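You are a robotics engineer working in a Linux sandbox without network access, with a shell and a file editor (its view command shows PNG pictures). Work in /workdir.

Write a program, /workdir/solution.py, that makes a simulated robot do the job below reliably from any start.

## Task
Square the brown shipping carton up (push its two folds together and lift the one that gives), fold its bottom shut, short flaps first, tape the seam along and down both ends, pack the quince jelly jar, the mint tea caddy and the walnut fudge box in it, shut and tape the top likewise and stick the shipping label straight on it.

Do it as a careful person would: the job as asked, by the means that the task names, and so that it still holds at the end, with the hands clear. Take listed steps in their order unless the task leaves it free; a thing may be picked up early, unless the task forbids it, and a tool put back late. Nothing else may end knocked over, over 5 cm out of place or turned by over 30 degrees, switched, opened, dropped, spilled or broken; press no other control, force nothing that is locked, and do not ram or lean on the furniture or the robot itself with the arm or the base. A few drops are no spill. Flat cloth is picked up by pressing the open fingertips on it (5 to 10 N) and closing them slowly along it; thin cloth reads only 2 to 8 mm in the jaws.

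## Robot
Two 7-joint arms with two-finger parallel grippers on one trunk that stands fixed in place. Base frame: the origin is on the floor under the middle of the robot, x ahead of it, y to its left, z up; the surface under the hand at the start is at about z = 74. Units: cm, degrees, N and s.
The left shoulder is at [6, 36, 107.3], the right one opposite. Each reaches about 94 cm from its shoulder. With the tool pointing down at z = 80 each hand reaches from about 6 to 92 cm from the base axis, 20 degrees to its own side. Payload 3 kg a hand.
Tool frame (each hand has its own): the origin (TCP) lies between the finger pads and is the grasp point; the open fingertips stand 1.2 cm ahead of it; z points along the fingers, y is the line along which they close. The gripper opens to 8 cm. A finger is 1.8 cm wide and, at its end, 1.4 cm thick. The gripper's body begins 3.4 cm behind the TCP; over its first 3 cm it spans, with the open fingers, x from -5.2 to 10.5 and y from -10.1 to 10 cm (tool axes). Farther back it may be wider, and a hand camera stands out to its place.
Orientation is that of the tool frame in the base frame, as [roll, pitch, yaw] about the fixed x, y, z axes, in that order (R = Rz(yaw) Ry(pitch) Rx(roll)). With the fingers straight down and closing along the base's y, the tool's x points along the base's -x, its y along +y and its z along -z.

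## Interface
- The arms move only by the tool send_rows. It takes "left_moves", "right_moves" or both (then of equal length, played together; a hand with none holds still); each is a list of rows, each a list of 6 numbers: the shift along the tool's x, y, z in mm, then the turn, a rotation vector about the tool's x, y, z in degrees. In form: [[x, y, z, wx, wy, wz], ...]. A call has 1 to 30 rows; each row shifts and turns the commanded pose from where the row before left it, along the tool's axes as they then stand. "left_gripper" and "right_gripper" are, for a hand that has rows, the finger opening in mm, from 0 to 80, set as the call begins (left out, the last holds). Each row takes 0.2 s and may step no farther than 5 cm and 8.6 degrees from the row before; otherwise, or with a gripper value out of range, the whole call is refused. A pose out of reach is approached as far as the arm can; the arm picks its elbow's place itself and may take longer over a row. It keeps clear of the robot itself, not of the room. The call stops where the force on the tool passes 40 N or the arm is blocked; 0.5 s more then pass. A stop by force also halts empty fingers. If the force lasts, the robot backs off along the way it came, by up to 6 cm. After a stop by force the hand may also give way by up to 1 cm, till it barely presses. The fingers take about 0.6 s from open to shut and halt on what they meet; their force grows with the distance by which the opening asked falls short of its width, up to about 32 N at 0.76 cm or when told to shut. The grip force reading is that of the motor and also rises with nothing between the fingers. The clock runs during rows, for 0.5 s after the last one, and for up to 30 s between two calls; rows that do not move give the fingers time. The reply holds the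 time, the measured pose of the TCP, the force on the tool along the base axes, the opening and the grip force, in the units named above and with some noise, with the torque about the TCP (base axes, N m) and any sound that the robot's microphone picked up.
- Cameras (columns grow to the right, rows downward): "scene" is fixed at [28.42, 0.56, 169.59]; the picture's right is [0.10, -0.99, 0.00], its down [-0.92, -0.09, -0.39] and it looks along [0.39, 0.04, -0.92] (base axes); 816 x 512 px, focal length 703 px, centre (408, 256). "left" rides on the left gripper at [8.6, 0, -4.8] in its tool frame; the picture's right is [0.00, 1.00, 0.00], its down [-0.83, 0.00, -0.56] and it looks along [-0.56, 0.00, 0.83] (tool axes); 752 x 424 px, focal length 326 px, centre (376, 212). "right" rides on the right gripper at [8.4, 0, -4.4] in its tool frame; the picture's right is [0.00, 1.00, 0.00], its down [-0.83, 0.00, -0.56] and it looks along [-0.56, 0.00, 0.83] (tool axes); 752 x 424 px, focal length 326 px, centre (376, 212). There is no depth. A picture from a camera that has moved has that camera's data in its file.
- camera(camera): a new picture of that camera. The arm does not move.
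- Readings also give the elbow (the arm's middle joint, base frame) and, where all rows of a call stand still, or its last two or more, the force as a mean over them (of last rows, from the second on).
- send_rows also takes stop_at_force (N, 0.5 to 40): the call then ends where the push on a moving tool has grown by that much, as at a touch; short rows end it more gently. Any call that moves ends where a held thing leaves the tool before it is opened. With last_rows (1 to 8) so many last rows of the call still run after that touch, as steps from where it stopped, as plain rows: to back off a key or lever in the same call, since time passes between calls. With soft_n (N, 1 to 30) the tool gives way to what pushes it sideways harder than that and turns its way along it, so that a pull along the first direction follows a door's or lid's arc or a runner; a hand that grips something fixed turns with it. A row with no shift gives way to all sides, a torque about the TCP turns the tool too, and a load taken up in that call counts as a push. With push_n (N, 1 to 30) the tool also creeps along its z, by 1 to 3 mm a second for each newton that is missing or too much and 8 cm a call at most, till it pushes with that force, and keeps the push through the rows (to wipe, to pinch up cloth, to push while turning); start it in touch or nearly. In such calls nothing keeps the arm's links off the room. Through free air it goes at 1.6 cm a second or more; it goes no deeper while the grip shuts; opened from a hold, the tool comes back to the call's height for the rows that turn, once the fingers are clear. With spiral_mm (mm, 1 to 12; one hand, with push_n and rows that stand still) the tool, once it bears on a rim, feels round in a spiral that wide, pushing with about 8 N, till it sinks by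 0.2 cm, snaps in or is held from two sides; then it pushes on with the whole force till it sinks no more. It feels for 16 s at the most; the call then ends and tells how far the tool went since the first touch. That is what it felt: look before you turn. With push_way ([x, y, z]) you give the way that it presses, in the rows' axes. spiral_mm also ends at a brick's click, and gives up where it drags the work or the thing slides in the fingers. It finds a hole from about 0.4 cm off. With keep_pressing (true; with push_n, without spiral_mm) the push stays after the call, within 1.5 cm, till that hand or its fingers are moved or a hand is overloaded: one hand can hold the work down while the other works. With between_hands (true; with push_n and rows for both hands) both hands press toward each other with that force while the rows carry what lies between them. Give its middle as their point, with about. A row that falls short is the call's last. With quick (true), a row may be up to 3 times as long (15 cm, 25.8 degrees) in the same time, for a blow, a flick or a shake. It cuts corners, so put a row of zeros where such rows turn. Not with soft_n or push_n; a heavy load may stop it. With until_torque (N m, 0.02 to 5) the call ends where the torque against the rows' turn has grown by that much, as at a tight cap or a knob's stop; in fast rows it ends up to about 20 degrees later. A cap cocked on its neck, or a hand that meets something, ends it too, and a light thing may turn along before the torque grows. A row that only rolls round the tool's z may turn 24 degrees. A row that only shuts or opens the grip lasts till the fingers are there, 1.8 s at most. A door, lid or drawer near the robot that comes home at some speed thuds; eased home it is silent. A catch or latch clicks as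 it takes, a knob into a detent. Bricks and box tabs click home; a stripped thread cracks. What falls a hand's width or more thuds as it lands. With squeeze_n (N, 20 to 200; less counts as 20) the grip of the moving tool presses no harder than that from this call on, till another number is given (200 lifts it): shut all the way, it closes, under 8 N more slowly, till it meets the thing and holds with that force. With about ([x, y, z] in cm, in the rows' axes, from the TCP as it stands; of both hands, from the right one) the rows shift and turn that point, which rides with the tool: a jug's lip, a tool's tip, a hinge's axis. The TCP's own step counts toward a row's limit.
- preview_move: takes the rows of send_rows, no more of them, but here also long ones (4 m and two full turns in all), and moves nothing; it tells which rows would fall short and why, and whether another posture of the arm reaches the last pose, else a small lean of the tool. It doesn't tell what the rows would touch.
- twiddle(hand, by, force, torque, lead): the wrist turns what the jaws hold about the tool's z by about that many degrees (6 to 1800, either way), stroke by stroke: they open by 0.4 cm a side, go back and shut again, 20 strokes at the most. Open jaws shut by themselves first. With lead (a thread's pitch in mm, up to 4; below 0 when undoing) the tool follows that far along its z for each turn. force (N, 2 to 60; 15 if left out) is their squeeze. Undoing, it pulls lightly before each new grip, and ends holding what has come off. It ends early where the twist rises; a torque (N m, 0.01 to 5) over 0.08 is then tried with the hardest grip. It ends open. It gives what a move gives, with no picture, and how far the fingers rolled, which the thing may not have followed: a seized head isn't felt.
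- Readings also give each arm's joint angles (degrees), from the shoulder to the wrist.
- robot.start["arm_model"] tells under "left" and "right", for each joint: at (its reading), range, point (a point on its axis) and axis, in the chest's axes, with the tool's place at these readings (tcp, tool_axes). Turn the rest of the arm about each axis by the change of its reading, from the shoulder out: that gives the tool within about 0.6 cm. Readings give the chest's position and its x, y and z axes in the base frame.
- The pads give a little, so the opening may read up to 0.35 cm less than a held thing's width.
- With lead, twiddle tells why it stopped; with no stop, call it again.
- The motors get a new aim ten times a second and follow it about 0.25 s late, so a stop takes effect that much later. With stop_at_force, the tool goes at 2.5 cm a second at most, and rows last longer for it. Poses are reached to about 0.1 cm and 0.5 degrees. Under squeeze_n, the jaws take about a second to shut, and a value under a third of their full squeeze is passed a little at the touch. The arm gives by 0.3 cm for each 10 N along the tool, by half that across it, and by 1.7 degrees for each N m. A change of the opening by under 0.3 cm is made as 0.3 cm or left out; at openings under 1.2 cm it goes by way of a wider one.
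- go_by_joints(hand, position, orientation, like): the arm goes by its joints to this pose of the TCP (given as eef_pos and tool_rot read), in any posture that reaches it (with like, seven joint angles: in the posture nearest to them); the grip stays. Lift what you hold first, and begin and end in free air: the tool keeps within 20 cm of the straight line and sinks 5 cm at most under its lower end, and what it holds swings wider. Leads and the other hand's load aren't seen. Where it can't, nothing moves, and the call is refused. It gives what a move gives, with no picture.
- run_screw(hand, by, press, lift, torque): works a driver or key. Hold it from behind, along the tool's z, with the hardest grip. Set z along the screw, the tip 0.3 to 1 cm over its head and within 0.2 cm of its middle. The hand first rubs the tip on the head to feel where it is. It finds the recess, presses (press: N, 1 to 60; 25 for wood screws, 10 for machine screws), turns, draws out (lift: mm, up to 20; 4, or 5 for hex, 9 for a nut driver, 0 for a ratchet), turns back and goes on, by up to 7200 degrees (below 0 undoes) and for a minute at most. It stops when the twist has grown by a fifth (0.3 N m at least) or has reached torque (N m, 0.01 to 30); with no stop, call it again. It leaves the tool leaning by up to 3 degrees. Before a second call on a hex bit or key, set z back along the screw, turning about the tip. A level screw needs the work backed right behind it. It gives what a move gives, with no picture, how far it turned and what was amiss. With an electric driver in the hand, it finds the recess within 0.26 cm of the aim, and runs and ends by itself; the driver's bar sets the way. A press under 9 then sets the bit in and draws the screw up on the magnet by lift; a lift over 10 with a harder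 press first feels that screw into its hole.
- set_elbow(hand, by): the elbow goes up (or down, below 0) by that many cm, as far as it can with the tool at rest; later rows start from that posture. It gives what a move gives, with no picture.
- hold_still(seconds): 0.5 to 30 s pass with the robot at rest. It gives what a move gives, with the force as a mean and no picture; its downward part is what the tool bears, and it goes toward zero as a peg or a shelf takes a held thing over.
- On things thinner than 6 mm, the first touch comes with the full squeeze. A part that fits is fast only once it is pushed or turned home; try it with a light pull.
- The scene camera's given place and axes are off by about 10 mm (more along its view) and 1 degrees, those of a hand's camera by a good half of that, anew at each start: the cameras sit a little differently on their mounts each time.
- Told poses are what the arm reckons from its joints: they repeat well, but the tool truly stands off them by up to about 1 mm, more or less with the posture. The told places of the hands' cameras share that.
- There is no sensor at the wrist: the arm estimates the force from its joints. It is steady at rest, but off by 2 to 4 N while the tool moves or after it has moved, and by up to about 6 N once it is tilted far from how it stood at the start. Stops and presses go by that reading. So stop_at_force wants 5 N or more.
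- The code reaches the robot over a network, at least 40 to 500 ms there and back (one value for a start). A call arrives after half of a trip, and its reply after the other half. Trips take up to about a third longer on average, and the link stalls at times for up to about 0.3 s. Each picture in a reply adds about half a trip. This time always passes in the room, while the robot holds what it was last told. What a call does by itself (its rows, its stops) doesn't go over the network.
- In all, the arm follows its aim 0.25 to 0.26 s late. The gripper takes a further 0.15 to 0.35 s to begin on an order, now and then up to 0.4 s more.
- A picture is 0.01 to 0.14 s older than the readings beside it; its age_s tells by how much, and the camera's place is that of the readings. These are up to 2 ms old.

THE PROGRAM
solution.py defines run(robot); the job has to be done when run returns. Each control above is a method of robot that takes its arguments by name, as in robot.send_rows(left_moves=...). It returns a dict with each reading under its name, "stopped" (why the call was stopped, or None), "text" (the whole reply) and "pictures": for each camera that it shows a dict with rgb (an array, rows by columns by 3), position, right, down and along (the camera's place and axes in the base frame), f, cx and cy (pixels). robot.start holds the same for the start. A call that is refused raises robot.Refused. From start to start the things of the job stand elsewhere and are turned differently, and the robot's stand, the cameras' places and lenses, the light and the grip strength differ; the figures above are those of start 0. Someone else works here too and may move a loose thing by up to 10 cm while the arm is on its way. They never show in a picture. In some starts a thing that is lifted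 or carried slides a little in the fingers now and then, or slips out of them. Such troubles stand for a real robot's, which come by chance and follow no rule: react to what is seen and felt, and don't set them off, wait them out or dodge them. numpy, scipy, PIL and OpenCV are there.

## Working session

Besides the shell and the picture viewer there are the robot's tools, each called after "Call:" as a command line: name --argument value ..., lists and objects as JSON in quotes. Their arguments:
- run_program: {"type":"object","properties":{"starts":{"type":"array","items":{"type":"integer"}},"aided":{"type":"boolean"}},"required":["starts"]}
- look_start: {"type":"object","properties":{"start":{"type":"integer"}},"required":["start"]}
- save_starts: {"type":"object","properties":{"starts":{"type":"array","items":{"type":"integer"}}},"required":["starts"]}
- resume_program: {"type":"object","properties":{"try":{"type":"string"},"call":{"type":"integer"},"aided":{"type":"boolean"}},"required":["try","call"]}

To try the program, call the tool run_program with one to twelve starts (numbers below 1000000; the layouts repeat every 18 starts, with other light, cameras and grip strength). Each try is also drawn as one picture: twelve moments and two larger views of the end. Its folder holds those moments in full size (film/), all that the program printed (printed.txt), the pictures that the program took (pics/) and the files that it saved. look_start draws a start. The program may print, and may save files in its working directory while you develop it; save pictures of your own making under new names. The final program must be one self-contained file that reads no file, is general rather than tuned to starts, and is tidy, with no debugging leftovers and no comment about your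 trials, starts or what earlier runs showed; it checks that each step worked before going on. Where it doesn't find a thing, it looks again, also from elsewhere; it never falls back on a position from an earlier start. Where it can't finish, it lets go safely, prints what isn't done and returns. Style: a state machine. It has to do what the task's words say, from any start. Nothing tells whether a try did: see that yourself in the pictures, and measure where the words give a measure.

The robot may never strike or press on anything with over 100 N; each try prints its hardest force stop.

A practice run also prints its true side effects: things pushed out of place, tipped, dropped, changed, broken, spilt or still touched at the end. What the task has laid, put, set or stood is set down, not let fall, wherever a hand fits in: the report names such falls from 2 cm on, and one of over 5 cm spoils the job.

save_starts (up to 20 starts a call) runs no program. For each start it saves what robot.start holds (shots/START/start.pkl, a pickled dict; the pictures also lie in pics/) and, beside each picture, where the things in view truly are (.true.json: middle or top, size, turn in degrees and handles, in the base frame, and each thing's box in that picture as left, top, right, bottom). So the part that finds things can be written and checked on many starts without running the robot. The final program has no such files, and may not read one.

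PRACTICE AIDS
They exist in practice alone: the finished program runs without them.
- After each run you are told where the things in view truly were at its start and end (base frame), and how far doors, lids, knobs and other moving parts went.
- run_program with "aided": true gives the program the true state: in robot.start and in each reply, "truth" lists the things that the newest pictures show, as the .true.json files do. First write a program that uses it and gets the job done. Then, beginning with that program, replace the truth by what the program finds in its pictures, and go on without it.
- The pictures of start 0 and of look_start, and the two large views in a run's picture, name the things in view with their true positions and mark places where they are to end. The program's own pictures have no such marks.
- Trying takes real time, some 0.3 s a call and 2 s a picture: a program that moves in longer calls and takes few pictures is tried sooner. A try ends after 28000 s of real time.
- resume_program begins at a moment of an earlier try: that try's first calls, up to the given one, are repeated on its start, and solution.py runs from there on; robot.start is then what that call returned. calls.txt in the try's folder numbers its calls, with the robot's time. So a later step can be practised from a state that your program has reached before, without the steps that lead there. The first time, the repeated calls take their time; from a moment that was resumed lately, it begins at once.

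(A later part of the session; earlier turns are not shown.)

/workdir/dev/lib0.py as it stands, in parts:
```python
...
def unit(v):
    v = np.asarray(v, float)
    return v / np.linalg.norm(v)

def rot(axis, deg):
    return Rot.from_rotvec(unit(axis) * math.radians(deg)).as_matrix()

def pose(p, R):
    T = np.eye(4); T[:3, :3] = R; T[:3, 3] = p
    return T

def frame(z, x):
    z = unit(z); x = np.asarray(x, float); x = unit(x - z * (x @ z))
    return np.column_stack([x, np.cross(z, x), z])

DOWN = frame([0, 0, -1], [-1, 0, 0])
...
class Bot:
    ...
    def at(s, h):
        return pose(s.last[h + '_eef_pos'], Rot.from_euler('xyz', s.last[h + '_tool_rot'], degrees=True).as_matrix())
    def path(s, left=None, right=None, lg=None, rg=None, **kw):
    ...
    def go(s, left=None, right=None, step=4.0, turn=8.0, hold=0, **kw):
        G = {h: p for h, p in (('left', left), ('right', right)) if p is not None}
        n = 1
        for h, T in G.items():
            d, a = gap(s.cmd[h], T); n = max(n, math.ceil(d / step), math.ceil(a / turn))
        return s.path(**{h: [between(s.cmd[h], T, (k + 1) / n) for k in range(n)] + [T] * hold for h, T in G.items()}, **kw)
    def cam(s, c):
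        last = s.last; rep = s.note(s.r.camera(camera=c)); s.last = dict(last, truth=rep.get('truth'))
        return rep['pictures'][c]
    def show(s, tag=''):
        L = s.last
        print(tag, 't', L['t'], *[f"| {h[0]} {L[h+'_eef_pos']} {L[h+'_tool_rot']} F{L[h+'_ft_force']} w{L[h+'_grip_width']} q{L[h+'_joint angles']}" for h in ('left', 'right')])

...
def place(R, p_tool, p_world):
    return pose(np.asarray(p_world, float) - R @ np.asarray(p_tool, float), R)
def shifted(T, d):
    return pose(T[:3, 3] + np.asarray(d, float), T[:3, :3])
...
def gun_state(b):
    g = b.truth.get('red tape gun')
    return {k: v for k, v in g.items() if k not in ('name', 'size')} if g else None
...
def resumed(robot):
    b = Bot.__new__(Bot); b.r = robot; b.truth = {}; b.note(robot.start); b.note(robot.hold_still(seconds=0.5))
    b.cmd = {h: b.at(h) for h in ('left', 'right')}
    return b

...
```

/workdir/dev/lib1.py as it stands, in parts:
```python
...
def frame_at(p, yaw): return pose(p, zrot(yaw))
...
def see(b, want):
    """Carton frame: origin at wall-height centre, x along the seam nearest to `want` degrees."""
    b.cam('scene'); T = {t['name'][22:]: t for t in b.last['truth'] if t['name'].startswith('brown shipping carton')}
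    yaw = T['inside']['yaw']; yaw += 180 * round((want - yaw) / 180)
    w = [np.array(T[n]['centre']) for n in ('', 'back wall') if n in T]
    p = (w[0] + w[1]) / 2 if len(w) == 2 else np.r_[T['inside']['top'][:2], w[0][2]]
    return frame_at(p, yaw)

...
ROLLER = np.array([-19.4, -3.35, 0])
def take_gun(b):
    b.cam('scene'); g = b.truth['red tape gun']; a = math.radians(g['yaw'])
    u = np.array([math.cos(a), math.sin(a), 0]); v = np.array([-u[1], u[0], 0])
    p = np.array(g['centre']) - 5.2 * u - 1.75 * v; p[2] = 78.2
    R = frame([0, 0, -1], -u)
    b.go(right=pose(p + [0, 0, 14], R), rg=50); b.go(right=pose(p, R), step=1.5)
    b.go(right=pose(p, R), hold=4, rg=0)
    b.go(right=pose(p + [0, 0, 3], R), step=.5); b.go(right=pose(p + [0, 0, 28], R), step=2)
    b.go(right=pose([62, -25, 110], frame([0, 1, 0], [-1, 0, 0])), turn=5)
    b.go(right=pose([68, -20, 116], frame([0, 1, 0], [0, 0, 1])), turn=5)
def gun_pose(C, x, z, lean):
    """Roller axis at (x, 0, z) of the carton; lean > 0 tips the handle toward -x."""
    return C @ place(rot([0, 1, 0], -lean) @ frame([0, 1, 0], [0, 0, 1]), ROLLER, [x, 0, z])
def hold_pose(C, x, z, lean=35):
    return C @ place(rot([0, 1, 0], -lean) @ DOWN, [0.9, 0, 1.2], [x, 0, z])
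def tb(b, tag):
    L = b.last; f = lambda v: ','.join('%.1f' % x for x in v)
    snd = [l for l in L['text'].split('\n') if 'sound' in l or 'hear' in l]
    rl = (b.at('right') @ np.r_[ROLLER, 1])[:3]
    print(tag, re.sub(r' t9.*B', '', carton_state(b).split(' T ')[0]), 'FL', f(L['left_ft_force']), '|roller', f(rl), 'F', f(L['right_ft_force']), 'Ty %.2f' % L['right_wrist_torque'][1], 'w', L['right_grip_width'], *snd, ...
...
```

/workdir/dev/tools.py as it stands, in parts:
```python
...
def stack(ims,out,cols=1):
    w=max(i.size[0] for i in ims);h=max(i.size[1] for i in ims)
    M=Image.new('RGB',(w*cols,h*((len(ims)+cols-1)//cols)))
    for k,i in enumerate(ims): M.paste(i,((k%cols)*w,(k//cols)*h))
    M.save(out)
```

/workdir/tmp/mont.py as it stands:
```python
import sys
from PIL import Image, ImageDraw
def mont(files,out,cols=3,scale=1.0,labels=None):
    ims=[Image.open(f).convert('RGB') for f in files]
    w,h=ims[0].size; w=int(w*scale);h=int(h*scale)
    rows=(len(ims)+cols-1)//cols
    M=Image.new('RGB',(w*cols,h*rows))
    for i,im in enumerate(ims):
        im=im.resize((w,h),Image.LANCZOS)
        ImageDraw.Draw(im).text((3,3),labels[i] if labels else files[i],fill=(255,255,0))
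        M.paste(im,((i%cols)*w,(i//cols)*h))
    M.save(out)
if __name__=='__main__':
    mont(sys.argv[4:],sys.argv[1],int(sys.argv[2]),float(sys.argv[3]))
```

View /workdir/tmp/m.png

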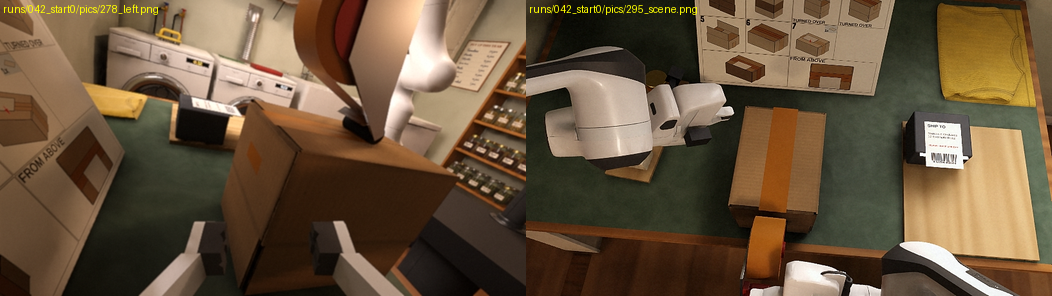

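```bash
cd /workdir; cat > tmp/rect.py <<'E'
import json, sys, numpy as np, cv2
def load(p):
    d = json.load(open(p[:-4] + '.json')); d['rgb'] = cv2.imread(p)[:, :, ::-1]; return d
def proj(d, P):
    q = np.asarray(P, float) - d['position']
    z = q @ np.array(d['along'])
    return np.stack([d['cx'] + d['f'] * (q @ np.array(d['right'])) / z, d['cy'] + d['f'] * (q @ np.array(d['down'])) / z], -1)
def rect(d, o, a, b, ra, rb, k=20):
    A, B = np.meshgrid(np.arange(*ra, 1 / k), np.arange(*rb, 1 / k))
    uv = proj(d, np.array(o) + A[..., None] * np.array(a) + B[..., None] * np.array(b)).astype(np.float32)
    return cv2.remap(np.ascontiguousarray(d['rgb']), uv[..., 0], uv[..., 1], cv2.INTER_CUBIC)
E
cat runs/042_start0/pics/278_left.json | head -c 600; python3 - <<'E'
import sys; sys.path.insert(0,'/workdir/tmp')
from rect import *
d=load('/workdir/runs/042_start0/pics/278_left.png')
a=rect(d,[70.8,3.1,91.9],[0,1,0],[0,0,-1],(-9,9),(-2,14),25)
a=np.clip(a.astype(float)*2,0,255).astype(np.uint8)
for k in range(0,14,2): cv2.line(a,(0,(k+2)*25),(20,(k+2)*25),(255,255,255))
cv2.imwrite('/workdir/tmp/m.png',a[:,:,::-1])
E
```

```text
{"position": [79.77, 24.03, 97.25], "right": [-0.9065, 0.3007, 0.2962], "down": [-0.1375, 0.4531, -0.8808], "along": [-0.3991, -0.8392, -0.3693], "f": 325.9, "cx": 376.0, "cy": 212.0, "age_s": 0.052}
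```

View /workdir/tmp/m.png

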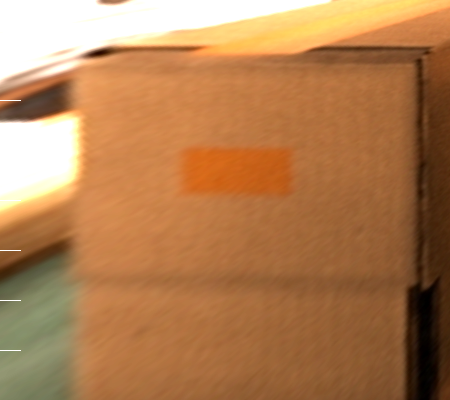

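```bash
cd /workdir; ls runs/014_start0/pics/*right.png; python3 - <<'E'
import sys,glob,math; sys.path.insert(0,'/workdir/tmp')
from rect import *
out=[]
for f,z in (('/workdir/shots/0/pics/000_right.png',81),('/workdir/runs/041_start0/pics/269_left.png',0)):
    d=load(f)
    if z:
        a=math.radians(4); u=[math.cos(a),math.sin(a),0]; v=[u[1],-u[0],0]
        im=rect(d,[63.2,-34.8,z],u,v,(-17,17),(-8,8),24)
        out.append(im)
for s in range(18):
    j=json.load(open(f'/workdir/shots/{s}/pics/000_right.true.json'))
    for t in j['things']:
        if t['name']=='red tape gun' and 'box' in t: print(s,t['box'],end='; ')
cv2.imwrite('/workdir/tmp/m.png',out[0][:,:,::-1])
E
```

```text
runs/014_start0/pics/000_right.png
runs/014_start0/pics/003_right.png
runs/014_start0/pics/009_right.png
runs/014_start0/pics/016_right.png
0 [121, 0, 259, 198]; 1 [78, 144, 228, 359]; 3 [1, 0, 172, 226]; 5 [95, 101, 265, 345]; 8 [170, 0, 290, 201]; 14 [57, 39, 236, 313]; 15 [59, 139, 218, 360]; 16 [81, 78, 227, 297]; 
```

```bash
cd /workdir; python3 - <<'E'
import sys,glob,math; sys.path.insert(0,'/workdir/tmp')
from rect import *
out=[]
for s in (5,14):
    d=load(f'/workdir/shots/{s}/pics/000_right.png')
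    j=json.load(open(f'/workdir/shots/{s}/pics/000_right.true.json'))
    t=[t for t in j['things'] if t['name']=='red tape gun'][0]
    a=math.radians(t['yaw']); u=[math.cos(a),math.sin(a),0]; v=[u[1],-u[0],0]
    im=rect(d,t['centre'][:2]+[80.8],u,v,(-17,17),(-8,8),20).copy()
    for k in range(-15,17,5): cv2.line(im,((k+17)*20,0),((k+17)*20,12),(255,255,0))
    for k in range(-5,8,5): cv2.line(im,(0,(k+8)*20),(12,(k+8)*20),(255,255,0))
    out.append(im); print(d['position'],t['centre'])
a=np.vstack(out); b=cv2.resize(load('/workdir/runs/014_start0/pics/003_right.png')['rgb'][:,150:600],(680,640))
cv2.imwrite('/workdir/tmp/m.png',np.hstack([a,b])[:,:,::-1])
E
```

```text
[46.24, -23.47, 106.21] [68.6, -43.8, 78.1]
[50.44, -25.79, 107.32] [68.7, -49.7, 78.1]
```

View /workdir/tmp/m.png

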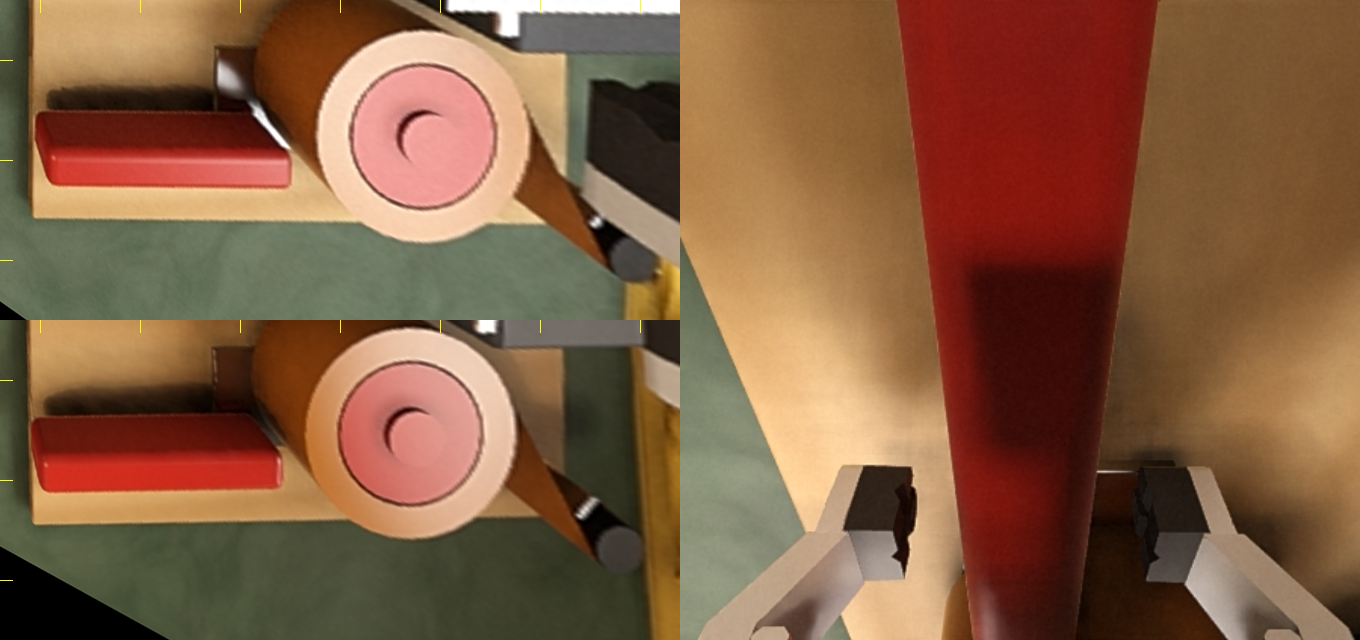

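```bash
cd /workdir; python3 - <<'E'
s=open('dev/lib1.py').read()
s=s.replace("""p = np.array(g['centre']) - 5.2 * u - 1.75 * v; p[2] = 78.2""","""p = np.array(g['centre']) - 7 * u - 1.5 * v; p[2] = 78.2""")
s=s.replace("""    b.go(right=pose(p, R), hold=4, rg=0)
""","""    b.go(right=pose(p, R), hold=3, rg=28); p = p + 2.2 * u
    b.go(right=pose(p, R), step=.4); b.cam('right'); print(gun_state(b), p); p = p + .4 * u
    b.go(right=pose(p, R), step=.08, rg=0, hold=2); b.cam('right'); print(gun_state(b), p, b.last['right_grip_width'])
""")
s=s.replace("""    b.go(right=pose([68, -20, 116], frame([0, 1, 0], [0, 0, 1])), turn=5)
""","""    b.go(right=pose([62, -10, 116], frame([0, 1, 0], [0, 0, 1])), turn=5, hold=2); b.cam('scene')
    ROLLER[:] = (np.linalg.inv(b.at('right')) @ np.r_[np.array(b.truth['red tape gun']['centre']) + [-4.67, 0, -13.45], 1])[:3]; print('ROLLER', ROLLER)
""")
open('dev/lib1.py','w').write(s)
E
cat > dev/t4.py <<'E'
def run(robot):
    b = resumed(robot); C = see(b, 0)
    take_gun(b)
    b.go(left=hold_pose(C, -8, 14), lg=40); b.go(left=hold_pose(C, -8, 6.2), step=.8)
    b.go(left=hold_pose(C, -8, 5.3 - .9), step=.3); tb(b, 'hold')
    b.go(right=gun_pose(C, 14.5, 9, -10)); b.go(right=gun_pose(C, 14.5, -1.5, -10), step=1.5, hold=2); tb(b, 'ready')
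    for x in (12.9, 12.6, 12.3, 12.0, 11.7, 11.4):
        b.go(right=gun_pose(C, x, -1.5, -10), step=.3, hold=3); tb(b, 'press %g' % x)
    for z in (0, 1.5, 3, 4.5):
        b.go(right=gun_pose(C, x, z, -10), step=.4); tb(b, 'up %g' % z)
    b.cam('right'); b.cam('scene'); print(gun_state(b))
E
cat dev/lib0.py dev/lib1.py dev/t4.py > solution.py
```

```text
(no output)
```

Call:
resume_program --try "runs/039_start0" --call 181 --aided true

```text
start 0: the program ran to its end; ended at 334 s after 32 calls; force stops 0; side effects: pc tools was pushed out of place; pc gun is still touched; pc carton back bottom is still touched; pc carton front bottom is still touched; picture: runs/043_start0/film.png
truly, at the start (base frame, cm): brown shipping carton middle [64.2, 11.5, 74.2], turned -90.0 degrees; quince jelly jar middle [81.8, 33.3, 78.7], turned 83.0 degrees; brown shipping carton inside top [59.7, 11.5, 81.8], turned -90.0 degrees; mint tea caddy middle [72.4, 34.5, 78.9], turned 83.0 degrees; walnut fudge box middle [62.9, 35.7, 77.2], turned 83.0 degrees; shipping label middle [70.7, -21.8, 82.7], turned -86.0 degrees; label feeder middle [73.3, -21.6, 78.9], turned -86.0 degrees; brown shipping carton back wall middle [64.2, -3.5, 75.1], turned to 178.0 degrees (shut 90.0, open 0.0); brown shipping carton back top flap middle [73.1, -3.5, 75.1], turned to 0.0 degrees (shut 90.0, open 0.0); red tape gun middle [63.2, -34.8, 78.1], turned 4.0 degrees; brown shipping carton back bottom flap middle [55.3, -3.5, 75.1], turned to 0.0 degrees (shut 90.0, open 0.0); mailing board middle [64.3, -29.5, 74.6], turned -86.0 degrees; brown shipping carton left bottom flap middle [55.7, 15.0, 74.8], turned to 0.0 degrees (shut 90.0, open 0.0); gift board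 middle [72.4, 34.5, 74.6], turned 83.0 degrees; brown shipping carton left wall middle [64.2, 15.0, 74.8], turned to 2.0 degrees (shut 90.0, open 0.0); brown shipping carton front bottom flap middle [55.3, 11.5, 74.2], turned to 0.0 degrees (shut 90.0, open 0.0)
truly, at the end (base frame, cm): brown shipping carton middle [59.2, 10.0, 86.7], turned -179.0 degrees; quince jelly jar middle [81.8, 33.3, 78.7], turned 83.0 degrees; brown shipping carton inside top [59.4, 2.3, 91.1], turned -179.0 degrees; mint tea caddy middle [72.3, 34.5, 78.9], turned 83.0 degrees; walnut fudge box middle [62.9, 35.7, 77.2], turned 83.0 degrees; shipping label middle [69.8, -30.2, 82.7], turned -90.0 degrees; brown shipping carton right bottom flap middle [52.0, 2.1, 91.3], turned to 90.0 degrees (shut 90.0, open 0.0); red tape gun middle [78.4, 2.8, 103.5], turned 179.0 degrees; brown shipping carton right wall middle [48.2, 2.0, 86.6], turned to 89.9 degrees (shut 90.0, open 0.0); brown shipping carton front bottom flap middle [59.3, 6.1, 91.7], turned to 90.3 degrees (shut 90.0, open 0.0); brown shipping carton back bottom flap middle [59.4, -1.6, 91.7], turned to 90.3 degrees (shut 90.0, open 0.0); brown shipping carton back wall middle [59.5, -5.4, 86.7], turned to 90.1 degrees (shut 90.0, open 0.0); brown shipping carton left bottom flap middle [66.7, 2.5, 91.3], turned to 90.0 degrees (shut 90.0, open 0.0); brown shipping carton right top flap middle [48.2, 2.0, 78.1], turned to 0.2 degrees (shut 90.0, open 0.0); brown shipping carton front top flap middle [59.2, 9.9, 77.8], turned to 0.6 degrees (shut 90.0, open 0.0); brown shipping carton left wall middle [70.5, 2.6, 86.7], turned to 89.9 degrees (shut 90.0, open 0.0)
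truly, parts that move: brown shipping carton back wall turns from 90 (shut) to 0 (open) degrees: 178 at the start, 90.1 to 178 on the way, 90.1 at the end; brown shipping carton back top flap turns from 90 (shut) to 0 (open) degrees: 0 at the start, 0 to 0 on the way, 0 at the end; brown shipping carton back bottom flap turns from 90 (shut) to 0 (open) degrees: 0 at the start, 0 to 90.3 on the way, 90.3 at the end; brown shipping carton left bottom flap turns from 90 (shut) to 0 (open) degrees: 0 at the start, 0 to 90 on the way, 90 at the end; brown shipping carton left wall turns from 90 (shut) to 0 (open) degrees: 2 at the start, 2 to 89.9 on the way, 89.9 at the end; brown shipping carton front bottom flap turns from 90 (shut) to 0 (open) degrees: 0 at the start, 0 to 90.3 on the way, 90.3 at the end; brown shipping carton right bottom flap turns from 90 (shut) to 0 (open) degrees: 87.2 at the start, 87.2 to 90 on the way, 90 at the end; brown shipping carton right wall turns from 90 (shut) to 0 (open) degrees: 89.8 at the start, 89.8 to 89.9 on the way, 89.9 at the end
{'centre': [61.4, -42.5, 78.1], 'yaw': 0.0, 'tilt': 0, 'foot_top_z': [75.2, 81.0], 'handles': [[52.1, -44.3, 78.1]]} [ 56.6 -44.1  78.2]
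{'centre': [61.8, -42.3, 78.1], 'yaw': 0.0, 'tilt': 0, 'foot_top_z': [75.2, 81.0], 'handles': [[52.4, -44.0, 78.1]]} [ 57.  -44.1  78.2] 2.21
ROLLER [-18.21  -2.94   0.05]
hold C[59.2,10.0,86.6] y-178 90,90,90,90 FL -0.6,1.1,15.4 |roller 59.2,-10.0,97.8 F 2.0,1.2,-3.0 Ty 0.17 w 2.21
ready C[59.2,10.0,86.6] y-178 90,90,90,90 FL -0.7,1.7,15.7 |roller 74.0,2.9,85.1 F 0.9,2.4,-0.6 Ty -0.01 w 2.21
press 12.9 C[59.2,10.0,86.6] y-178 90,90,90,90 FL -0.6,1.6,15.4 |roller 72.4,3.0,85.0 F 3.4,0.8,-2.5 Ty 0.25 w 2.21
press 12.6 C[59.2,10.0,86.6] y-178 90,90,90,90 FL -0.8,1.6,15.5 |roller 72.4,2.9,85.0 F 4.8,1.9,-3.3 Ty -0.31 w 2.21
press 12.3 C[59.2,10.0,86.6] y-178 90,90,90,90 FL -0.9,1.6,15.6 |roller 72.4,2.9,85.0 F 7.9,1.4,-2.4 Ty -0.68 w 2.21
press 12 C[59.2,10.0,86.6] y-178 90,90,90,90 FL -1.0,1.5,15.5 |roller 72.2,2.9,85.0 F 7.1,1.3,-2.0 Ty -0.75 w 2.21
press 11.7 C[59.2,10.0,86.6] y-178 90,90,90,90 FL -1.0,1.6,15.7 |roller 72.0,2.9,85.0 F 8.6,2.0,-2.0 Ty -0.86 w 2.24
press 11.4 C[59.2,10.0,86.6] y-178 90,90,90,90 FL -0.9,1.6,15.5 |roller 71.7,2.9,84.9 F 8.7,1.6,-2.9 Ty -1.01 w 2.24
up 0 C[59.2,10.0,86.6] y-179 90,90,90,90 FL -0.9,1.2,15.4 |roller 71.6,2.9,86.4 F 7.5,2.7,-3.6 Ty -0.84 w 2.28
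up 1.5 C[59.2,10.0,86.6] y-179 90,90,90,90 FL -0.9,1.7,15.5 |roller 71.5,2.9,88.0 F 7.1,0.2,-4.0 Ty -0.83 w 2.28 heard: rip
up 3 C[59.2,10.0,86.6] y-179 90,90,90,90 FL -2.3,1.8,16.3 |roller 71.5,2.9,89.5 F 7.1,-0.1,-4.2 Ty -0.77 w 2.28 heard: rip
up 4.5 C[59.2,10.0,86.7] y-179 90,90,90,90 FL -1.6,1.6,15.3 |roller 71.5,2.9,90.9 F 5.9,1.7,-4.7 Ty -0.98 w 2.28 heard: rip
{'centre': [78.4, 2.8, 103.5], 'yaw': 179.0, 'tilt': 90, 'foot_top_z': [87.7, 119.4], 'handles': [[77.5, 2.8, 113.0]]}
```

```bash
cd /workdir; tail -1 runs/043_start0/calls.txt; cat >> dev/lib1.py <<'E'
def press_rows(b, poses, way, n):
    """Right hand rows with a kept push along the base-frame direction `way`."""
    w = b.cmd['right'][:3, :3].T @ np.asarray(way, float)
    b.path(right=poses, push_n=n, push_way=[float(x) for x in w]); b.cmd['right'] = b.at('right')
def top_hold(C, x, z, lean=20):
    return C @ place(rot([1, 0, 0], -lean) @ frame([0, 0, -1], [0, 1, 0]), [0.9, 0, 1.2], [x, 2, z])
E
cat > dev/t5.py <<'E'
def run(robot):
    b = resumed(robot); C = frame_at([59.45, 3.1, 86.6], -1); ROLLER[:] = [-18.21, -2.94, 0]
    b.cmd['right'] = gun_pose(C, 11.4, 4.5, -10) ; b.cmd['right'] = b.at('right'); off = np.array([-.6, 0, 0])
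    for x, z in ((11.9, 5.2), (11.7, 6.0), (11.2, 6.7), (10.4, 6.7)):
        b.go(right=gun_pose(C, x, z, -10), step=.3); tb(b, 'corner %g %g' % (x, z))
    T = b.cmd['right']; press_rows(b, [T] * 5, [0, 0, -1], 9); tb(b, 'land')
    for k in range(3):
        T = b.cmd['right']; press_rows(b, [shifted(T, [-.4 * i, 0, 0]) for i in range(1, 9)], [0, 0, -1], 9); tb(b, 'top')
    b.go(left=shifted(b.cmd['left'], [-2, 0, 4]), step=.6); b.go(left=pose([50, 28, 108], DOWN))
    b.cam('scene'); print(gun_state(b))
    for x, l in ((-3, 0), (-7, 10), (-10.3, 15)):
        b.go(right=gun_pose(C, x, 6.15, l), step=.4, turn=2, hold=2); tb(b, 'top %g' % x)
    b.cam('scene'); print(gun_state(b))
    b.go(left=top_hold(C, 5, 14), lg=60); b.go(left=top_hold(C, 5, 6), step=1); b.go(left=top_hold(C, 5, 4.6), step=.3); tb(b, 'hold'); b.show()
    for x, z, l in ((-11, 6.6, 20), (-12.5, 6.3, 45), (-13.3, 4.8, 65)):
        b.go(right=gun_pose(C, x, z, l), step=.5, turn=4); tb(b, 'round')
    for x in (-12.9, -12.5, -12.1, -11.7):
        b.go(right=gun_pose(C, x, 4.8, 65), step=.3, hold=3); tb(b, 'press %g' % x)
    for z in (3, 1, -1.5):
        b.go(right=gun_pose(C, x, z, 65), step=.4); tb(b, 'down %g' % z)
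    b.cam('scene'); print(gun_state(b))
E
cat dev/lib0.py dev/lib1.py dev/t5.py > solution.py
```

```text
213 333.7 s camera
```

Call:
resume_program --try "runs/043_start0" --call 213 --aided true

```text
start 0: the program ran to its end; ended at 395 s after 30 calls; force stops 0; side effects: pc tools was pushed out of place; pc gun is still touched; pc carton front bottom is still touched; picture: runs/044_start0/film.png
truly, at the start (base frame, cm): brown shipping carton middle [64.2, 11.5, 74.2], turned -90.0 degrees; quince jelly jar middle [81.8, 33.3, 78.7], turned 83.0 degrees; brown shipping carton inside top [59.7, 11.5, 81.8], turned -90.0 degrees; mint tea caddy middle [72.4, 34.5, 78.9], turned 83.0 degrees; walnut fudge box middle [62.9, 35.7, 77.2], turned 83.0 degrees; shipping label middle [70.7, -21.8, 82.7], turned -86.0 degrees; label feeder middle [73.3, -21.6, 78.9], turned -86.0 degrees; brown shipping carton back wall middle [64.2, -3.5, 75.1], turned to 178.0 degrees (shut 90.0, open 0.0); brown shipping carton back top flap middle [73.1, -3.5, 75.1], turned to 0.0 degrees (shut 90.0, open 0.0); red tape gun middle [63.2, -34.8, 78.1], turned 4.0 degrees; brown shipping carton back bottom flap middle [55.3, -3.5, 75.1], turned to 0.0 degrees (shut 90.0, open 0.0); mailing board middle [64.3, -29.5, 74.6], turned -86.0 degrees; brown shipping carton left bottom flap middle [55.7, 15.0, 74.8], turned to 0.0 degrees (shut 90.0, open 0.0); gift board middle [72.4, 34.5, 74.6], turned 83.0 degrees; brown shipping carton left wall middle [64.2, 15.0, 74.8], turned to 2.0 degrees (shut 90.0, open 0.0); brown shipping carton front bottom flap middle [55.3, 11.5, 74.2], turned to 0.0 degrees (shut 90.0, open 0.0)
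truly, at the end (base frame, cm): brown shipping carton middle [58.8, 8.2, 86.6], turned -178.0 degrees; quince jelly jar middle [81.8, 33.3, 78.7], turned 83.0 degrees; brown shipping carton inside top [59.1, 0.4, 90.9], turned -178.0 degrees; mint tea caddy middle [72.3, 34.5, 78.9], turned 83.0 degrees; walnut fudge box middle [62.9, 35.7, 77.2], turned 83.0 degrees; shipping label middle [69.8, -30.2, 82.7], turned -90.0 degrees; brown shipping carton left bottom flap middle [66.4, 0.6, 91.1], turned to 90.7 degrees (shut 90.0, open 0.0); brown shipping carton front bottom flap middle [59.0, 4.3, 91.6], turned to 90.4 degrees (shut 90.0, open 0.0); red tape gun middle [36.9, 2.1, 94.7], turned -19.0 degrees; brown shipping carton left wall middle [70.2, 0.8, 86.5], turned to 89.8 degrees (shut 90.0, open 0.0); brown shipping carton back bottom flap middle [59.1, -3.4, 91.5], turned to 90.3 degrees (shut 90.0, open 0.0); brown shipping carton right bottom flap middle [51.7, 0.2, 91.1], turned to 90.5 degrees (shut 90.0, open 0.0); brown shipping carton back wall middle [59.2, -7.2, 86.4], turned to 90.2 degrees (shut 90.0, open 0.0); brown shipping carton front top flap middle [58.8, 8.8, 77.7], turned to -8.2 degrees (shut 90.0, open 0.0); brown shipping carton right wall middle [47.9, 0.2, 86.5], turned to 89.8 degrees (shut 90.0, open 0.0); brown shipping carton right top flap middle [47.9, 0.3, 78.0], turned to 0.2 degrees (shut 90.0, open 0.0)
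truly, parts that move: brown shipping carton back wall turns from 90 (shut) to 0 (open) degrees: 178 at the start, 90.1 to 178 on the way, 90.2 at the end; brown shipping carton back top flap turns from 90 (shut) to 0 (open) degrees: 0 at the start, 0 to 16.9 on the way, 15.5 at the end; brown shipping carton back bottom flap turns from 90 (shut) to 0 (open) degrees: 0 at the start, 0 to 90.4 on the way, 90.3 at the end; brown shipping carton left bottom flap turns from 90 (shut) to 0 (open) degrees: 0 at the start, 0 to 90.9 on the way, 90.7 at the end; brown shipping carton left wall turns from 90 (shut) to 0 (open) degrees: 2 at the start, 2 to 89.8 on the way, 89.8 at the end; brown shipping carton front bottom flap turns from 90 (shut) to 0 (open) degrees: 0 at the start, 0 to 90.4 on the way, 90.4 at the end; brown shipping carton right bottom flap turns from 90 (shut) to 0 (open) degrees: 87.2 at the start, 87.2 to 90.9 on the way, 90.5 at the end; brown shipping carton right wall turns from 90 (shut) to 0 (open) degrees: 89.8 at the start, 89.8 to 89.9 on the way, 89.8 at the end
1.7,14.8 |roller 67.1,2.9,94.0 F 12.3,1.1,5.2 Ty -1.32 w 2.67
top C[59.2,10.1,86.6] y-179 90,90,90,90 FL -2.0,2.0,15.4 |roller 64.1,2.9,94.3 F 12.5,3.1,5.3 Ty -1.46 w 3.07
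top C[59.2,10.1,86.6] y-179 90,90,90,90 FL -1.5,2.0,15.1 |roller 59.7,3.0,94.3 F 2.6,2.7,-3.3 Ty 0.18 w 2.21 heard: rip, snap
{'centre': [67.0, 2.9, 106.1], 'yaw': 180.0, 'tilt': 90, 'foot_top_z': [89.8, 122.4], 'handles': [[67.2, 2.9, 115.6]]}
top -3 C[58.9,10.3,86.6] y-179 90,90,90,90 FL -0.1,-0.2,0.2 |roller 56.2,3.3,93.5 F 5.9,1.1,20.4 Ty 0.94 w 2.38 heard: rip, rip
top -7 C[58.9,10.3,86.6] y-179 90,90,90,90 FL -0.5,-0.3,-0.1 |roller 52.4,3.5,93.9 F 2.9,0.9,32.9 Ty 0.58 w 2.28 heard: rip, rip
top -10.3 C[58.9,10.3,86.6] y-179 90,90,90,90 FL -0.3,-0.4,-0.1 |roller 49.8,3.4,93.6 F 0.9,1.4,24.6 Ty -0.80 w 2.28
{'centre': [50.6, 3.4, 108.1], 'yaw': 0.0, 'tilt': 90, 'foot_top_z': [91.5, 124.6], 'handles': [[45.8, 3.4, 116.2]]}
hold C[58.9,8.2,86.5] y-179 90,90,90,90 FL 3.4,0.9,9.5 |roller 49.3,3.1,93.0 F -1.2,0.3,9.5 Ty -0.30 w 2.21
 t 373.4 | l [64.84, 4.73, 93.02] [179.8, 20.1, 89.3] F[3.4, 0.9, 9.5] w5.91 q[16.2, 26.5, 9.7, 106.5, 21.7, 40.9, -81.9] | r [47.11, 3.21, 111.33] [91.1, -74.1, 178.7] F[-1.2, 0.3, 9.5] w2.21 q[-14.2, -3.6, 41.4, 137.7, 111.4, 72.3, 26.4]
round C[58.8,8.2,86.6] y-179 90,90,90,90 FL 1.6,3.8,13.4 |roller 48.3,3.1,93.1 F 2.8,1.6,-2.0 Ty 0.24 w 2.21
round C[58.8,8.2,86.6] y-179 90,90,90,90 FL 0.6,3.6,14.2 |roller 47.0,3.2,92.8 F 3.2,1.7,-1.7 Ty 0.29 w 2.21
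round C[58.8,8.2,86.6] y-179 90,90,90,90 FL 0.5,3.7,14.0 |roller 46.2,3.2,91.3 F 2.0,1.3,-0.5 Ty 0.49 w 2.21
press -12.9 C[58.8,8.2,86.6] y-179 90,90,90,90 FL 0.9,3.7,13.9 |roller 46.6,3.1,91.3 F -1.0,2.4,-1.2 Ty 0.66 w 2.21
press -12.5 C[58.8,8.2,86.6] y-179 90,90,90,90 FL 1.5,3.4,13.6 |roller 46.7,3.1,91.1 F -5.5,4.1,-0.2 Ty 0.86 w 2.21
press -12.1 C[58.8,8.1,86.6] y-178 90,90,90,90 FL 2.4,2.7,13.5 |roller 47.1,3.1,91.0 F -5.8,3.1,-1.4 Ty 0.91 w 2.24
press -11.7 C[58.8,8.1,86.6] y-178 90,90,90,90 FL 2.5,2.8,13.5 |roller 47.5,3.1,91.0 F -5.9,0.9,-3.4 Ty 0.87 w 2.31
down 3 C[58.8,8.2,86.6] y-178 90,90,90,90 FL 1.4,3.6,14.3 |roller 47.6,3.1,89.2 F -2.4,1.5,-1.3 Ty 0.84 w 2.31
down 1 C[58.8,8.2,86.6] y-178 90,90,90,90 FL 1.1,3.9,14.5 |roller 47.6,3.2,87.3 F -1.3,2.0,-1.6 Ty 1.01 w 2.31
down -1.5 C[58.8,8.2,86.6] y-178 90,90,90,90 FL 1.6,3.8,14.3 |roller 47.6,3.0,84.9 F -2.7,0.3,-1.2 Ty 0.79 w 2.31
{'centre': [36.9, 2.1, 94.7], 'yaw': -19.0, 'tilt': 83, 'foot_top_z': [81.7, 107.8], 'handles': [[28.3, 4.9, 97.7]]}
```

```bash
cd /workdir; head -7 runs/044_start0/printed.txt | cut -d'|' -f2; R=runs/044_start0; python3 tmp/mont.py tmp/m.png 2 0.7 $(ls $R/pics/*scene.png | tail -2)
```

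```text
roller 71.3,2.9,91.8 F 8.1,0.5,-4.1 Ty -0.96 w 2.28
roller 71.2,2.9,92.6 F 7.4,0.2,-2.8 Ty -0.82 w 2.31
roller 70.4,3.0,93.6 F 4.9,0.4,2.0 Ty -0.37 w 2.31 heard: rip
roller 70.2,2.9,93.6 F 11.4,1.1,3.6 Ty -0.90 w 2.31
roller 70.1,2.9,93.7 F 11.1,1.3,4.6 Ty -0.94 w 2.34
roller 67.1,2.9,94.0 F 12.3,1.1,5.2 Ty -1.32 w 2.67
roller 64.1,2.9,94.3 F 12.5,3.1,5.3 Ty -1.46 w 3.07
```

View /workdir/tmp/m.png

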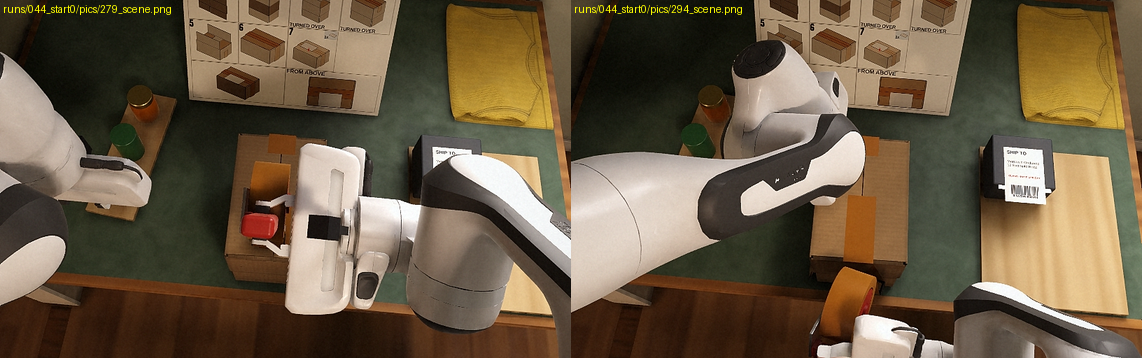

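```bash
cd /workdir; cat >> dev/lib1.py <<'E'
def handle_line(b):
    """Direction (degrees) and offset of the gun's handle in the right tool frame."""
    p = b.cam('right'); im = cv2.GaussianBlur(p['rgb'], (0, 0), 1.5).astype(float)
    red = (im[..., 0] > 2.6 * im[..., 1]) & (im[..., 0] > 2.6 * im[..., 2]) & (im[..., 0] > 25)
    Rc = np.column_stack([[0, 1, 0], unit([-0.827, 0, -0.562]), unit([-0.562, 0, 0.827])])
    pts = []
    for r in range(20, 280, 10):
        c = np.flatnonzero(red[r])
        if len(c) < 40: continue
        run = max(np.split(c, np.flatnonzero(np.diff(c) > 12) + 1), key=len)
        d = Rc @ [((run[0] + run[-1]) / 2 - p['cx']) / p['f'], (r - p['cy']) / p['f'], 1]
        pts.append(np.array([8.4, 0, -4.4]) + d * (3.3 / d[2]))
    pts = np.array(pts); k = np.polyfit(pts[:, 0], pts[:, 1], 1)
    return math.degrees(math.atan(k[0])), k[1], float(np.std(pts[:, 1] - np.polyval(k, pts[:, 0])))
E
cat > dev/t5.py <<'E'
def run(robot):
    b = resumed(robot); C = frame_at([59.45, 3.1, 86.6], -1); R0 = np.array([-18.21, -3.5, 0])
    def fix():
        a = handle_line(b); print('handle', np.round(a, 2)); return a
    fix(); b.cmd['right'] = b.at('right')
    b.go(right=shifted(b.cmd['right'], [1.2, 0, .6]), step=.3); b.go(right=shifted(b.cmd['right'], [0, 0, 2.5]), step=.4); tb(b, 'off')
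    a = fix(); b.cam('scene'); print(gun_state(b)); ROLLER[:] = R0
    b.go(right=gun_pose(C, 9.2, 7.6, -6), step=.4, turn=1); tb(b, 'over')
    b.go(right=gun_pose(C, 9.2, 5, -6), step=.2, stop_at_force=6); tb(b, 'land')
    for k in range(3):
        T = b.cmd['right']; press_rows(b, [T] * 3 + [shifted(T, [-.4 * i, 0, 0]) for i in range(1, 9)], [0, 0, -1], 9); tb(b, 'top')
    b.go(left=shifted(b.cmd['left'], [-2, 0, 4]), step=.6); b.go(left=pose([50, 28, 108], DOWN)); fix()
    for k in range(3):
        T = b.cmd['right']; press_rows(b, [T] * 3 + [shifted(T, [-.4 * i, 0, 0]) for i in range(1, 9)], [0, 0, -1], 9); tb(b, 'top')
    b.go(right=shifted(b.cmd['right'], [0, 0, 1.2]), step=.4); fix(); b.cam('scene'); print(gun_state(b))
    C = see(b, 0); C[1, 3] = 3.1 - .0; C = frame_at(C[:3, 3], -1)
    b.go(right=gun_pose(C, -12, 7.3, 45), step=.6, turn=4); tb(b, 'round')
    b.go(left=pose([65, 2.3, 100], DOWN), lg=50); b.go(left=pose([65, 2.3, 93.8], DOWN), step=1); b.go(left=pose([65, 2.3, 92.5], DOWN), step=.3); tb(b, 'hold'); b.show()
    b.go(right=gun_pose(C, -14, 6, 65), step=.6, turn=4); b.go(right=gun_pose(C, -14, 4.2, 80), step=.6, turn=4); fix(); tb(b, 'ready')
    b.go(right=gun_pose(C, -11, 4.2, 80), step=.2, stop_at_force=5); tb(b, 'touch')
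    T = shifted(b.cmd['right'], [.3, 0, 0]); b.go(right=T, hold=3); tb(b, 'press')
    for k in range(1, 5):
        b.go(right=shifted(T, [0, 0, -1.4 * k]), step=.35); tb(b, 'down')
    fix(); b.cam('scene'); print(gun_state(b))
E
cat dev/lib0.py dev/lib1.py dev/t5.py > solution.py
```

```text
(no output)
```

Call:
resume_program --try "runs/043_start0" --call 213 --aided true

```text
start 0: the program crashed; ended at 366 s after 21 calls; force stops 0; side effects: pc tools was pushed out of place; pc gun is still touched; picture: runs/045_start0/film.png
truly, at the start (base frame, cm): brown shipping carton middle [64.2, 11.5, 74.2], turned -90.0 degrees; quince jelly jar middle [81.8, 33.3, 78.7], turned 83.0 degrees; brown shipping carton inside top [59.7, 11.5, 81.8], turned -90.0 degrees; mint tea caddy middle [72.4, 34.5, 78.9], turned 83.0 degrees; walnut fudge box middle [62.9, 35.7, 77.2], turned 83.0 degrees; shipping label middle [70.7, -21.8, 82.7], turned -86.0 degrees; label feeder middle [73.3, -21.6, 78.9], turned -86.0 degrees; brown shipping carton back wall middle [64.2, -3.5, 75.1], turned to 178.0 degrees (shut 90.0, open 0.0); brown shipping carton back top flap middle [73.1, -3.5, 75.1], turned to 0.0 degrees (shut 90.0, open 0.0); red tape gun middle [63.2, -34.8, 78.1], turned 4.0 degrees; brown shipping carton back bottom flap middle [55.3, -3.5, 75.1], turned to 0.0 degrees (shut 90.0, open 0.0); mailing board middle [64.3, -29.5, 74.6], turned -86.0 degrees; brown shipping carton left bottom flap middle [55.7, 15.0, 74.8], turned to 0.0 degrees (shut 90.0, open 0.0); gift board middle [72.4, 34.5, 74.6], turned 83.0 degrees; brown shipping carton left wall middle [64.2, 15.0, 74.8], turned to 2.0 degrees (shut 90.0, open 0.0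); brown shipping carton front bottom flap middle [55.3, 11.5, 74.2], turned to 0.0 degrees (shut 90.0, open 0.0)
truly, at the end (base frame, cm): brown shipping carton middle [59.2, 10.1, 86.6], turned -179.0 degrees; quince jelly jar middle [81.8, 33.3, 78.7], turned 83.0 degrees; mint tea caddy middle [72.3, 34.5, 78.9], turned 83.0 degrees; walnut fudge box middle [62.9, 35.7, 77.2], turned 83.0 degrees; shipping label middle [69.8, -30.2, 82.7], turned -90.0 degrees; red tape gun middle [55.7, 2.7, 107.4], turned 180.0 degrees; brown shipping carton right bottom flap middle [52.0, 2.3, 91.3], turned to 90.0 degrees (shut 90.0, open 0.0); brown shipping carton front bottom flap middle [59.3, 6.3, 91.7], turned to 90.3 degrees (shut 90.0, open 0.0); brown shipping carton back bottom flap middle [59.4, -1.4, 91.7], turned to 90.3 degrees (shut 90.0, open 0.0); brown shipping carton left bottom flap middle [66.7, 2.6, 91.3], turned to 90.0 degrees (shut 90.0, open 0.0); brown shipping carton right wall middle [48.2, 2.2, 86.6], turned to 89.9 degrees (shut 90.0, open 0.0); brown shipping carton back wall middle [59.5, -5.2, 86.6], turned to 90.1 degrees (shut 90.0, open 0.0); brown shipping carton left wall middle [70.5, 2.6, 86.6], turned to 89.9 degrees (shut 90.0, open 0.0); brown shipping carton right top flap middle [48.2, 2.2, 78.2], turned to 0.2 degrees (shut 90.0, open 0.0); gift board middle [72.4, 34.5, 74.6], turned 83.0 degrees
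truly, parts that move: brown shipping carton back wall turns from 90 (shut) to 0 (open) degrees: 178 at the start, 90.1 to 178 on the way, 90.1 at the end; brown shipping carton back top flap turns from 90 (shut) to 0 (open) degrees: 0 at the start, 0 to 0 on the way, 0 at the end; brown shipping carton back bottom flap turns from 90 (shut) to 0 (open) degrees: 0 at the start, 0 to 90.3 on the way, 90.3 at the end; brown shipping carton left bottom flap turns from 90 (shut) to 0 (open) degrees: 0 at the start, 0 to 90 on the way, 90 at the end; brown shipping carton left wall turns from 90 (shut) to 0 (open) degrees: 2 at the start, 2 to 89.9 on the way, 89.9 at the end; brown shipping carton front bottom flap turns from 90 (shut) to 0 (open) degrees: 0 at the start, 0 to 90.3 on the way, 90.3 at the end; brown shipping carton right bottom flap turns from 90 (shut) to 0 (open) degrees: 90 at the start, 90 to 90 on the way, 90 at the end; brown shipping carton right wall turns from 90 (shut) to 0 (open) degrees: 89.9 at the start, 89.9 to 89.9 on the way, 89.9 at the end
handle [-2.18  0.11  0.  ]
off C[59.2,10.1,86.6] y-179 90,90,90,90 FL -1.1,1.7,15.0 |roller 71.6,2.9,93.0 F 0.2,0.6,-1.7 Ty 0.07 w 2.21
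handle [0.4  0.03 0.  ]
{'centre': [79.2, 2.8, 106.4], 'yaw': 179.0, 'tilt': 90, 'foot_top_z': [90.2, 122.6], 'handles': [[79.1, 2.9, 115.9]]}
over C[59.2,10.1,86.6] y-179 90,90,90,90 FL -1.0,1.9,14.9 |roller 68.2,2.9,94.4 F 1.9,-0.4,-4.0 Ty 0.11 w 2.21
land C[59.2,10.1,86.6] y-179 90,90,90,90 FL -1.8,2.4,0.3 |roller 67.9,2.9,93.9 F 1.8,-0.8,2.3 Ty 0.21 w 2.21 heard: rip
top C[59.2,10.1,86.6] y-179 90,90,90,90 FL -0.8,2.3,-0.4 |roller 64.7,2.9,93.9 F 4.5,1.4,2.7 Ty 0.39 w 2.21 heard: rip
top C[59.2,10.1,86.6] y-179 90,90,90,90 FL -1.4,2.0,0.0 |roller 61.5,2.9,93.9 F 4.6,1.0,4.4 Ty 0.39 w 2.21 heard: rip
top C[59.2,10.1,86.6] y-179 90,90,90,90 FL -0.8,1.9,-0.7 |roller 58.3,2.9,93.9 F 3.5,1.1,5.3 Ty 0.32 w 2.21 heard: rip
handle [0.52 0.03 0.  ]
top C[59.2,10.1,86.6] y-179 90,90,90,90 FL -0.2,1.0,0.1 |roller 55.0,2.9,93.8 F 4.7,0.7,5.6 Ty 0.34 w 2.21 heard: rip
top C[59.2,10.1,86.6] y-179 90,90,90,90 FL 0.3,0.8,-0.1 |roller 51.8,2.8,93.8 F 4.3,3.6,3.8 Ty 0.42 w 2.21 heard: rip
top C[59.2,10.1,86.7] y-179 90,90,90,90 FL -0.1,0.6,-0.2 |roller 48.5,2.8,93.8 F 2.3,2.2,4.8 Ty 0.49 w 2.21 heard: rip
handle [ 0.8  -0.01  0.  ]
{'centre': [55.7, 2.7, 107.4], 'yaw': 180.0, 'tilt': 90, 'foot_top_z': [91.4, 123.5], 'handles': [[55.2, 2.7, 116.9]]}
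Traceback (most recent call last):
  File "solution.py", line 268, in run
    C = see(b, 0); C[1, 3] = 3.1 - .0; C = frame_at(C[:3, 3], -1)
  File "solution.py", line 159, in see
    yaw = T['inside']['yaw']; yaw += 180 * round((want - yaw) / 180)
          ~^^^^^^^^^^
KeyError: 'inside'
```

```bash
cd /workdir; R=$(ls -d runs/* | tail -1); tail -1 $R/calls.txt; head -14 $R/printed.txt | cut -d'|' -f2 | cut -c1-150
```

```text
234 366.2 s camera
handle [-2.18  0.11  0.  ]
roller 71.6,2.9,93.0 F 0.2,0.6,-1.7 Ty 0.07 w 2.21
handle [0.4  0.03 0.  ]
{'centre': [79.2, 2.8, 106.4], 'yaw': 179.0, 'tilt': 90, 'foot_top_z': [90.2, 122.6], 'handles': [[79.1, 2.9, 115.9]]}
roller 68.2,2.9,94.4 F 1.9,-0.4,-4.0 Ty 0.11 w 2.21
roller 67.9,2.9,93.9 F 1.8,-0.8,2.3 Ty 0.21 w 2.21 heard: rip
roller 64.7,2.9,93.9 F 4.5,1.4,2.7 Ty 0.39 w 2.21 heard: rip
roller 61.5,2.9,93.9 F 4.6,1.0,4.4 Ty 0.39 w 2.21 heard: rip
roller 58.3,2.9,93.9 F 3.5,1.1,5.3 Ty 0.32 w 2.21 heard: rip
handle [0.52 0.03 0.  ]
roller 55.0,2.9,93.8 F 4.7,0.7,5.6 Ty 0.34 w 2.21 heard: rip
roller 51.8,2.8,93.8 F 4.3,3.6,3.8 Ty 0.42 w 2.21 heard: rip
roller 48.5,2.8,93.8 F 2.3,2.2,4.8 Ty 0.49 w 2.21 heard: rip
handle [ 0.8  -0.01  0.  ]
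```

```bash
cd /workdir; cat > dev/t6.py <<'E'
def run(robot):
    b = resumed(robot); C = frame_at([59.35, 2.45, 86.6], 1); ROLLER[:] = [-19.1, -3.4, 0]
    def fix():
        a = handle_line(b); print('handle', np.round(a, 2)); return a
    b.go(right=gun_pose(C, -12, 7.5, 45), step=.6, turn=4); tb(b, 'round')
    b.go(left=pose([65, 2.3, 100], DOWN), lg=50); b.go(left=pose([65, 2.3, 93.8], DOWN), step=1); b.go(left=pose([65, 2.3, 92.5], DOWN), step=.3); tb(b, 'hold'); b.show()
    b.go(right=gun_pose(C, -14, 6, 65), step=.6, turn=4); b.go(right=gun_pose(C, -14, 4.2, 80), step=.6, turn=4); fix(); tb(b, 'ready')
    T = b.cmd['right']; press_rows(b, [T] * 8, [1, 0, 0], 7); tb(b, 'press')
    for k in range(1, 5):
        T = b.cmd['right']; press_rows(b, [shifted(T, [0, 0, -.35 * i]) for i in range(1, 5)], [1, 0, 0], 7); tb(b, 'down')
    fix(); b.cam('scene'); print(gun_state(b)); b.show()
    P = (np.linalg.inv(C) @ b.cmd['right'] @ np.r_[ROLLER, 1])[:3]; print(P)
    for l in (70, 60, 50, 42, 36):
        b.go(right=gun_pose(C, P[0], P[2], l), turn=2.5, hold=2); tb(b, 'lean %g' % l)
    for d in (1, 2, 4, 7):
        b.go(right=gun_pose(C, P[0] - d, P[2], l), step=.4); tb(b, 'away %g' % d)
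    b.go(right=gun_pose(C, P[0] - 7, 20, 0)); b.go(right=gun_pose(C, 0, 20, 0) @ pose([0, 0, -25], np.eye(3))); tb(b, 'gone')
    b.go(left=shifted(b.cmd['left'], [0, 0, 8])); b.go(left=pose([40, 8, 100], rot([0, 1, 0], -20) @ DOWN)); b.cam('left'); b.cam('scene')
E
cat dev/lib0.py dev/lib1.py dev/t6.py > solution.py
```

```text
(no output)
```

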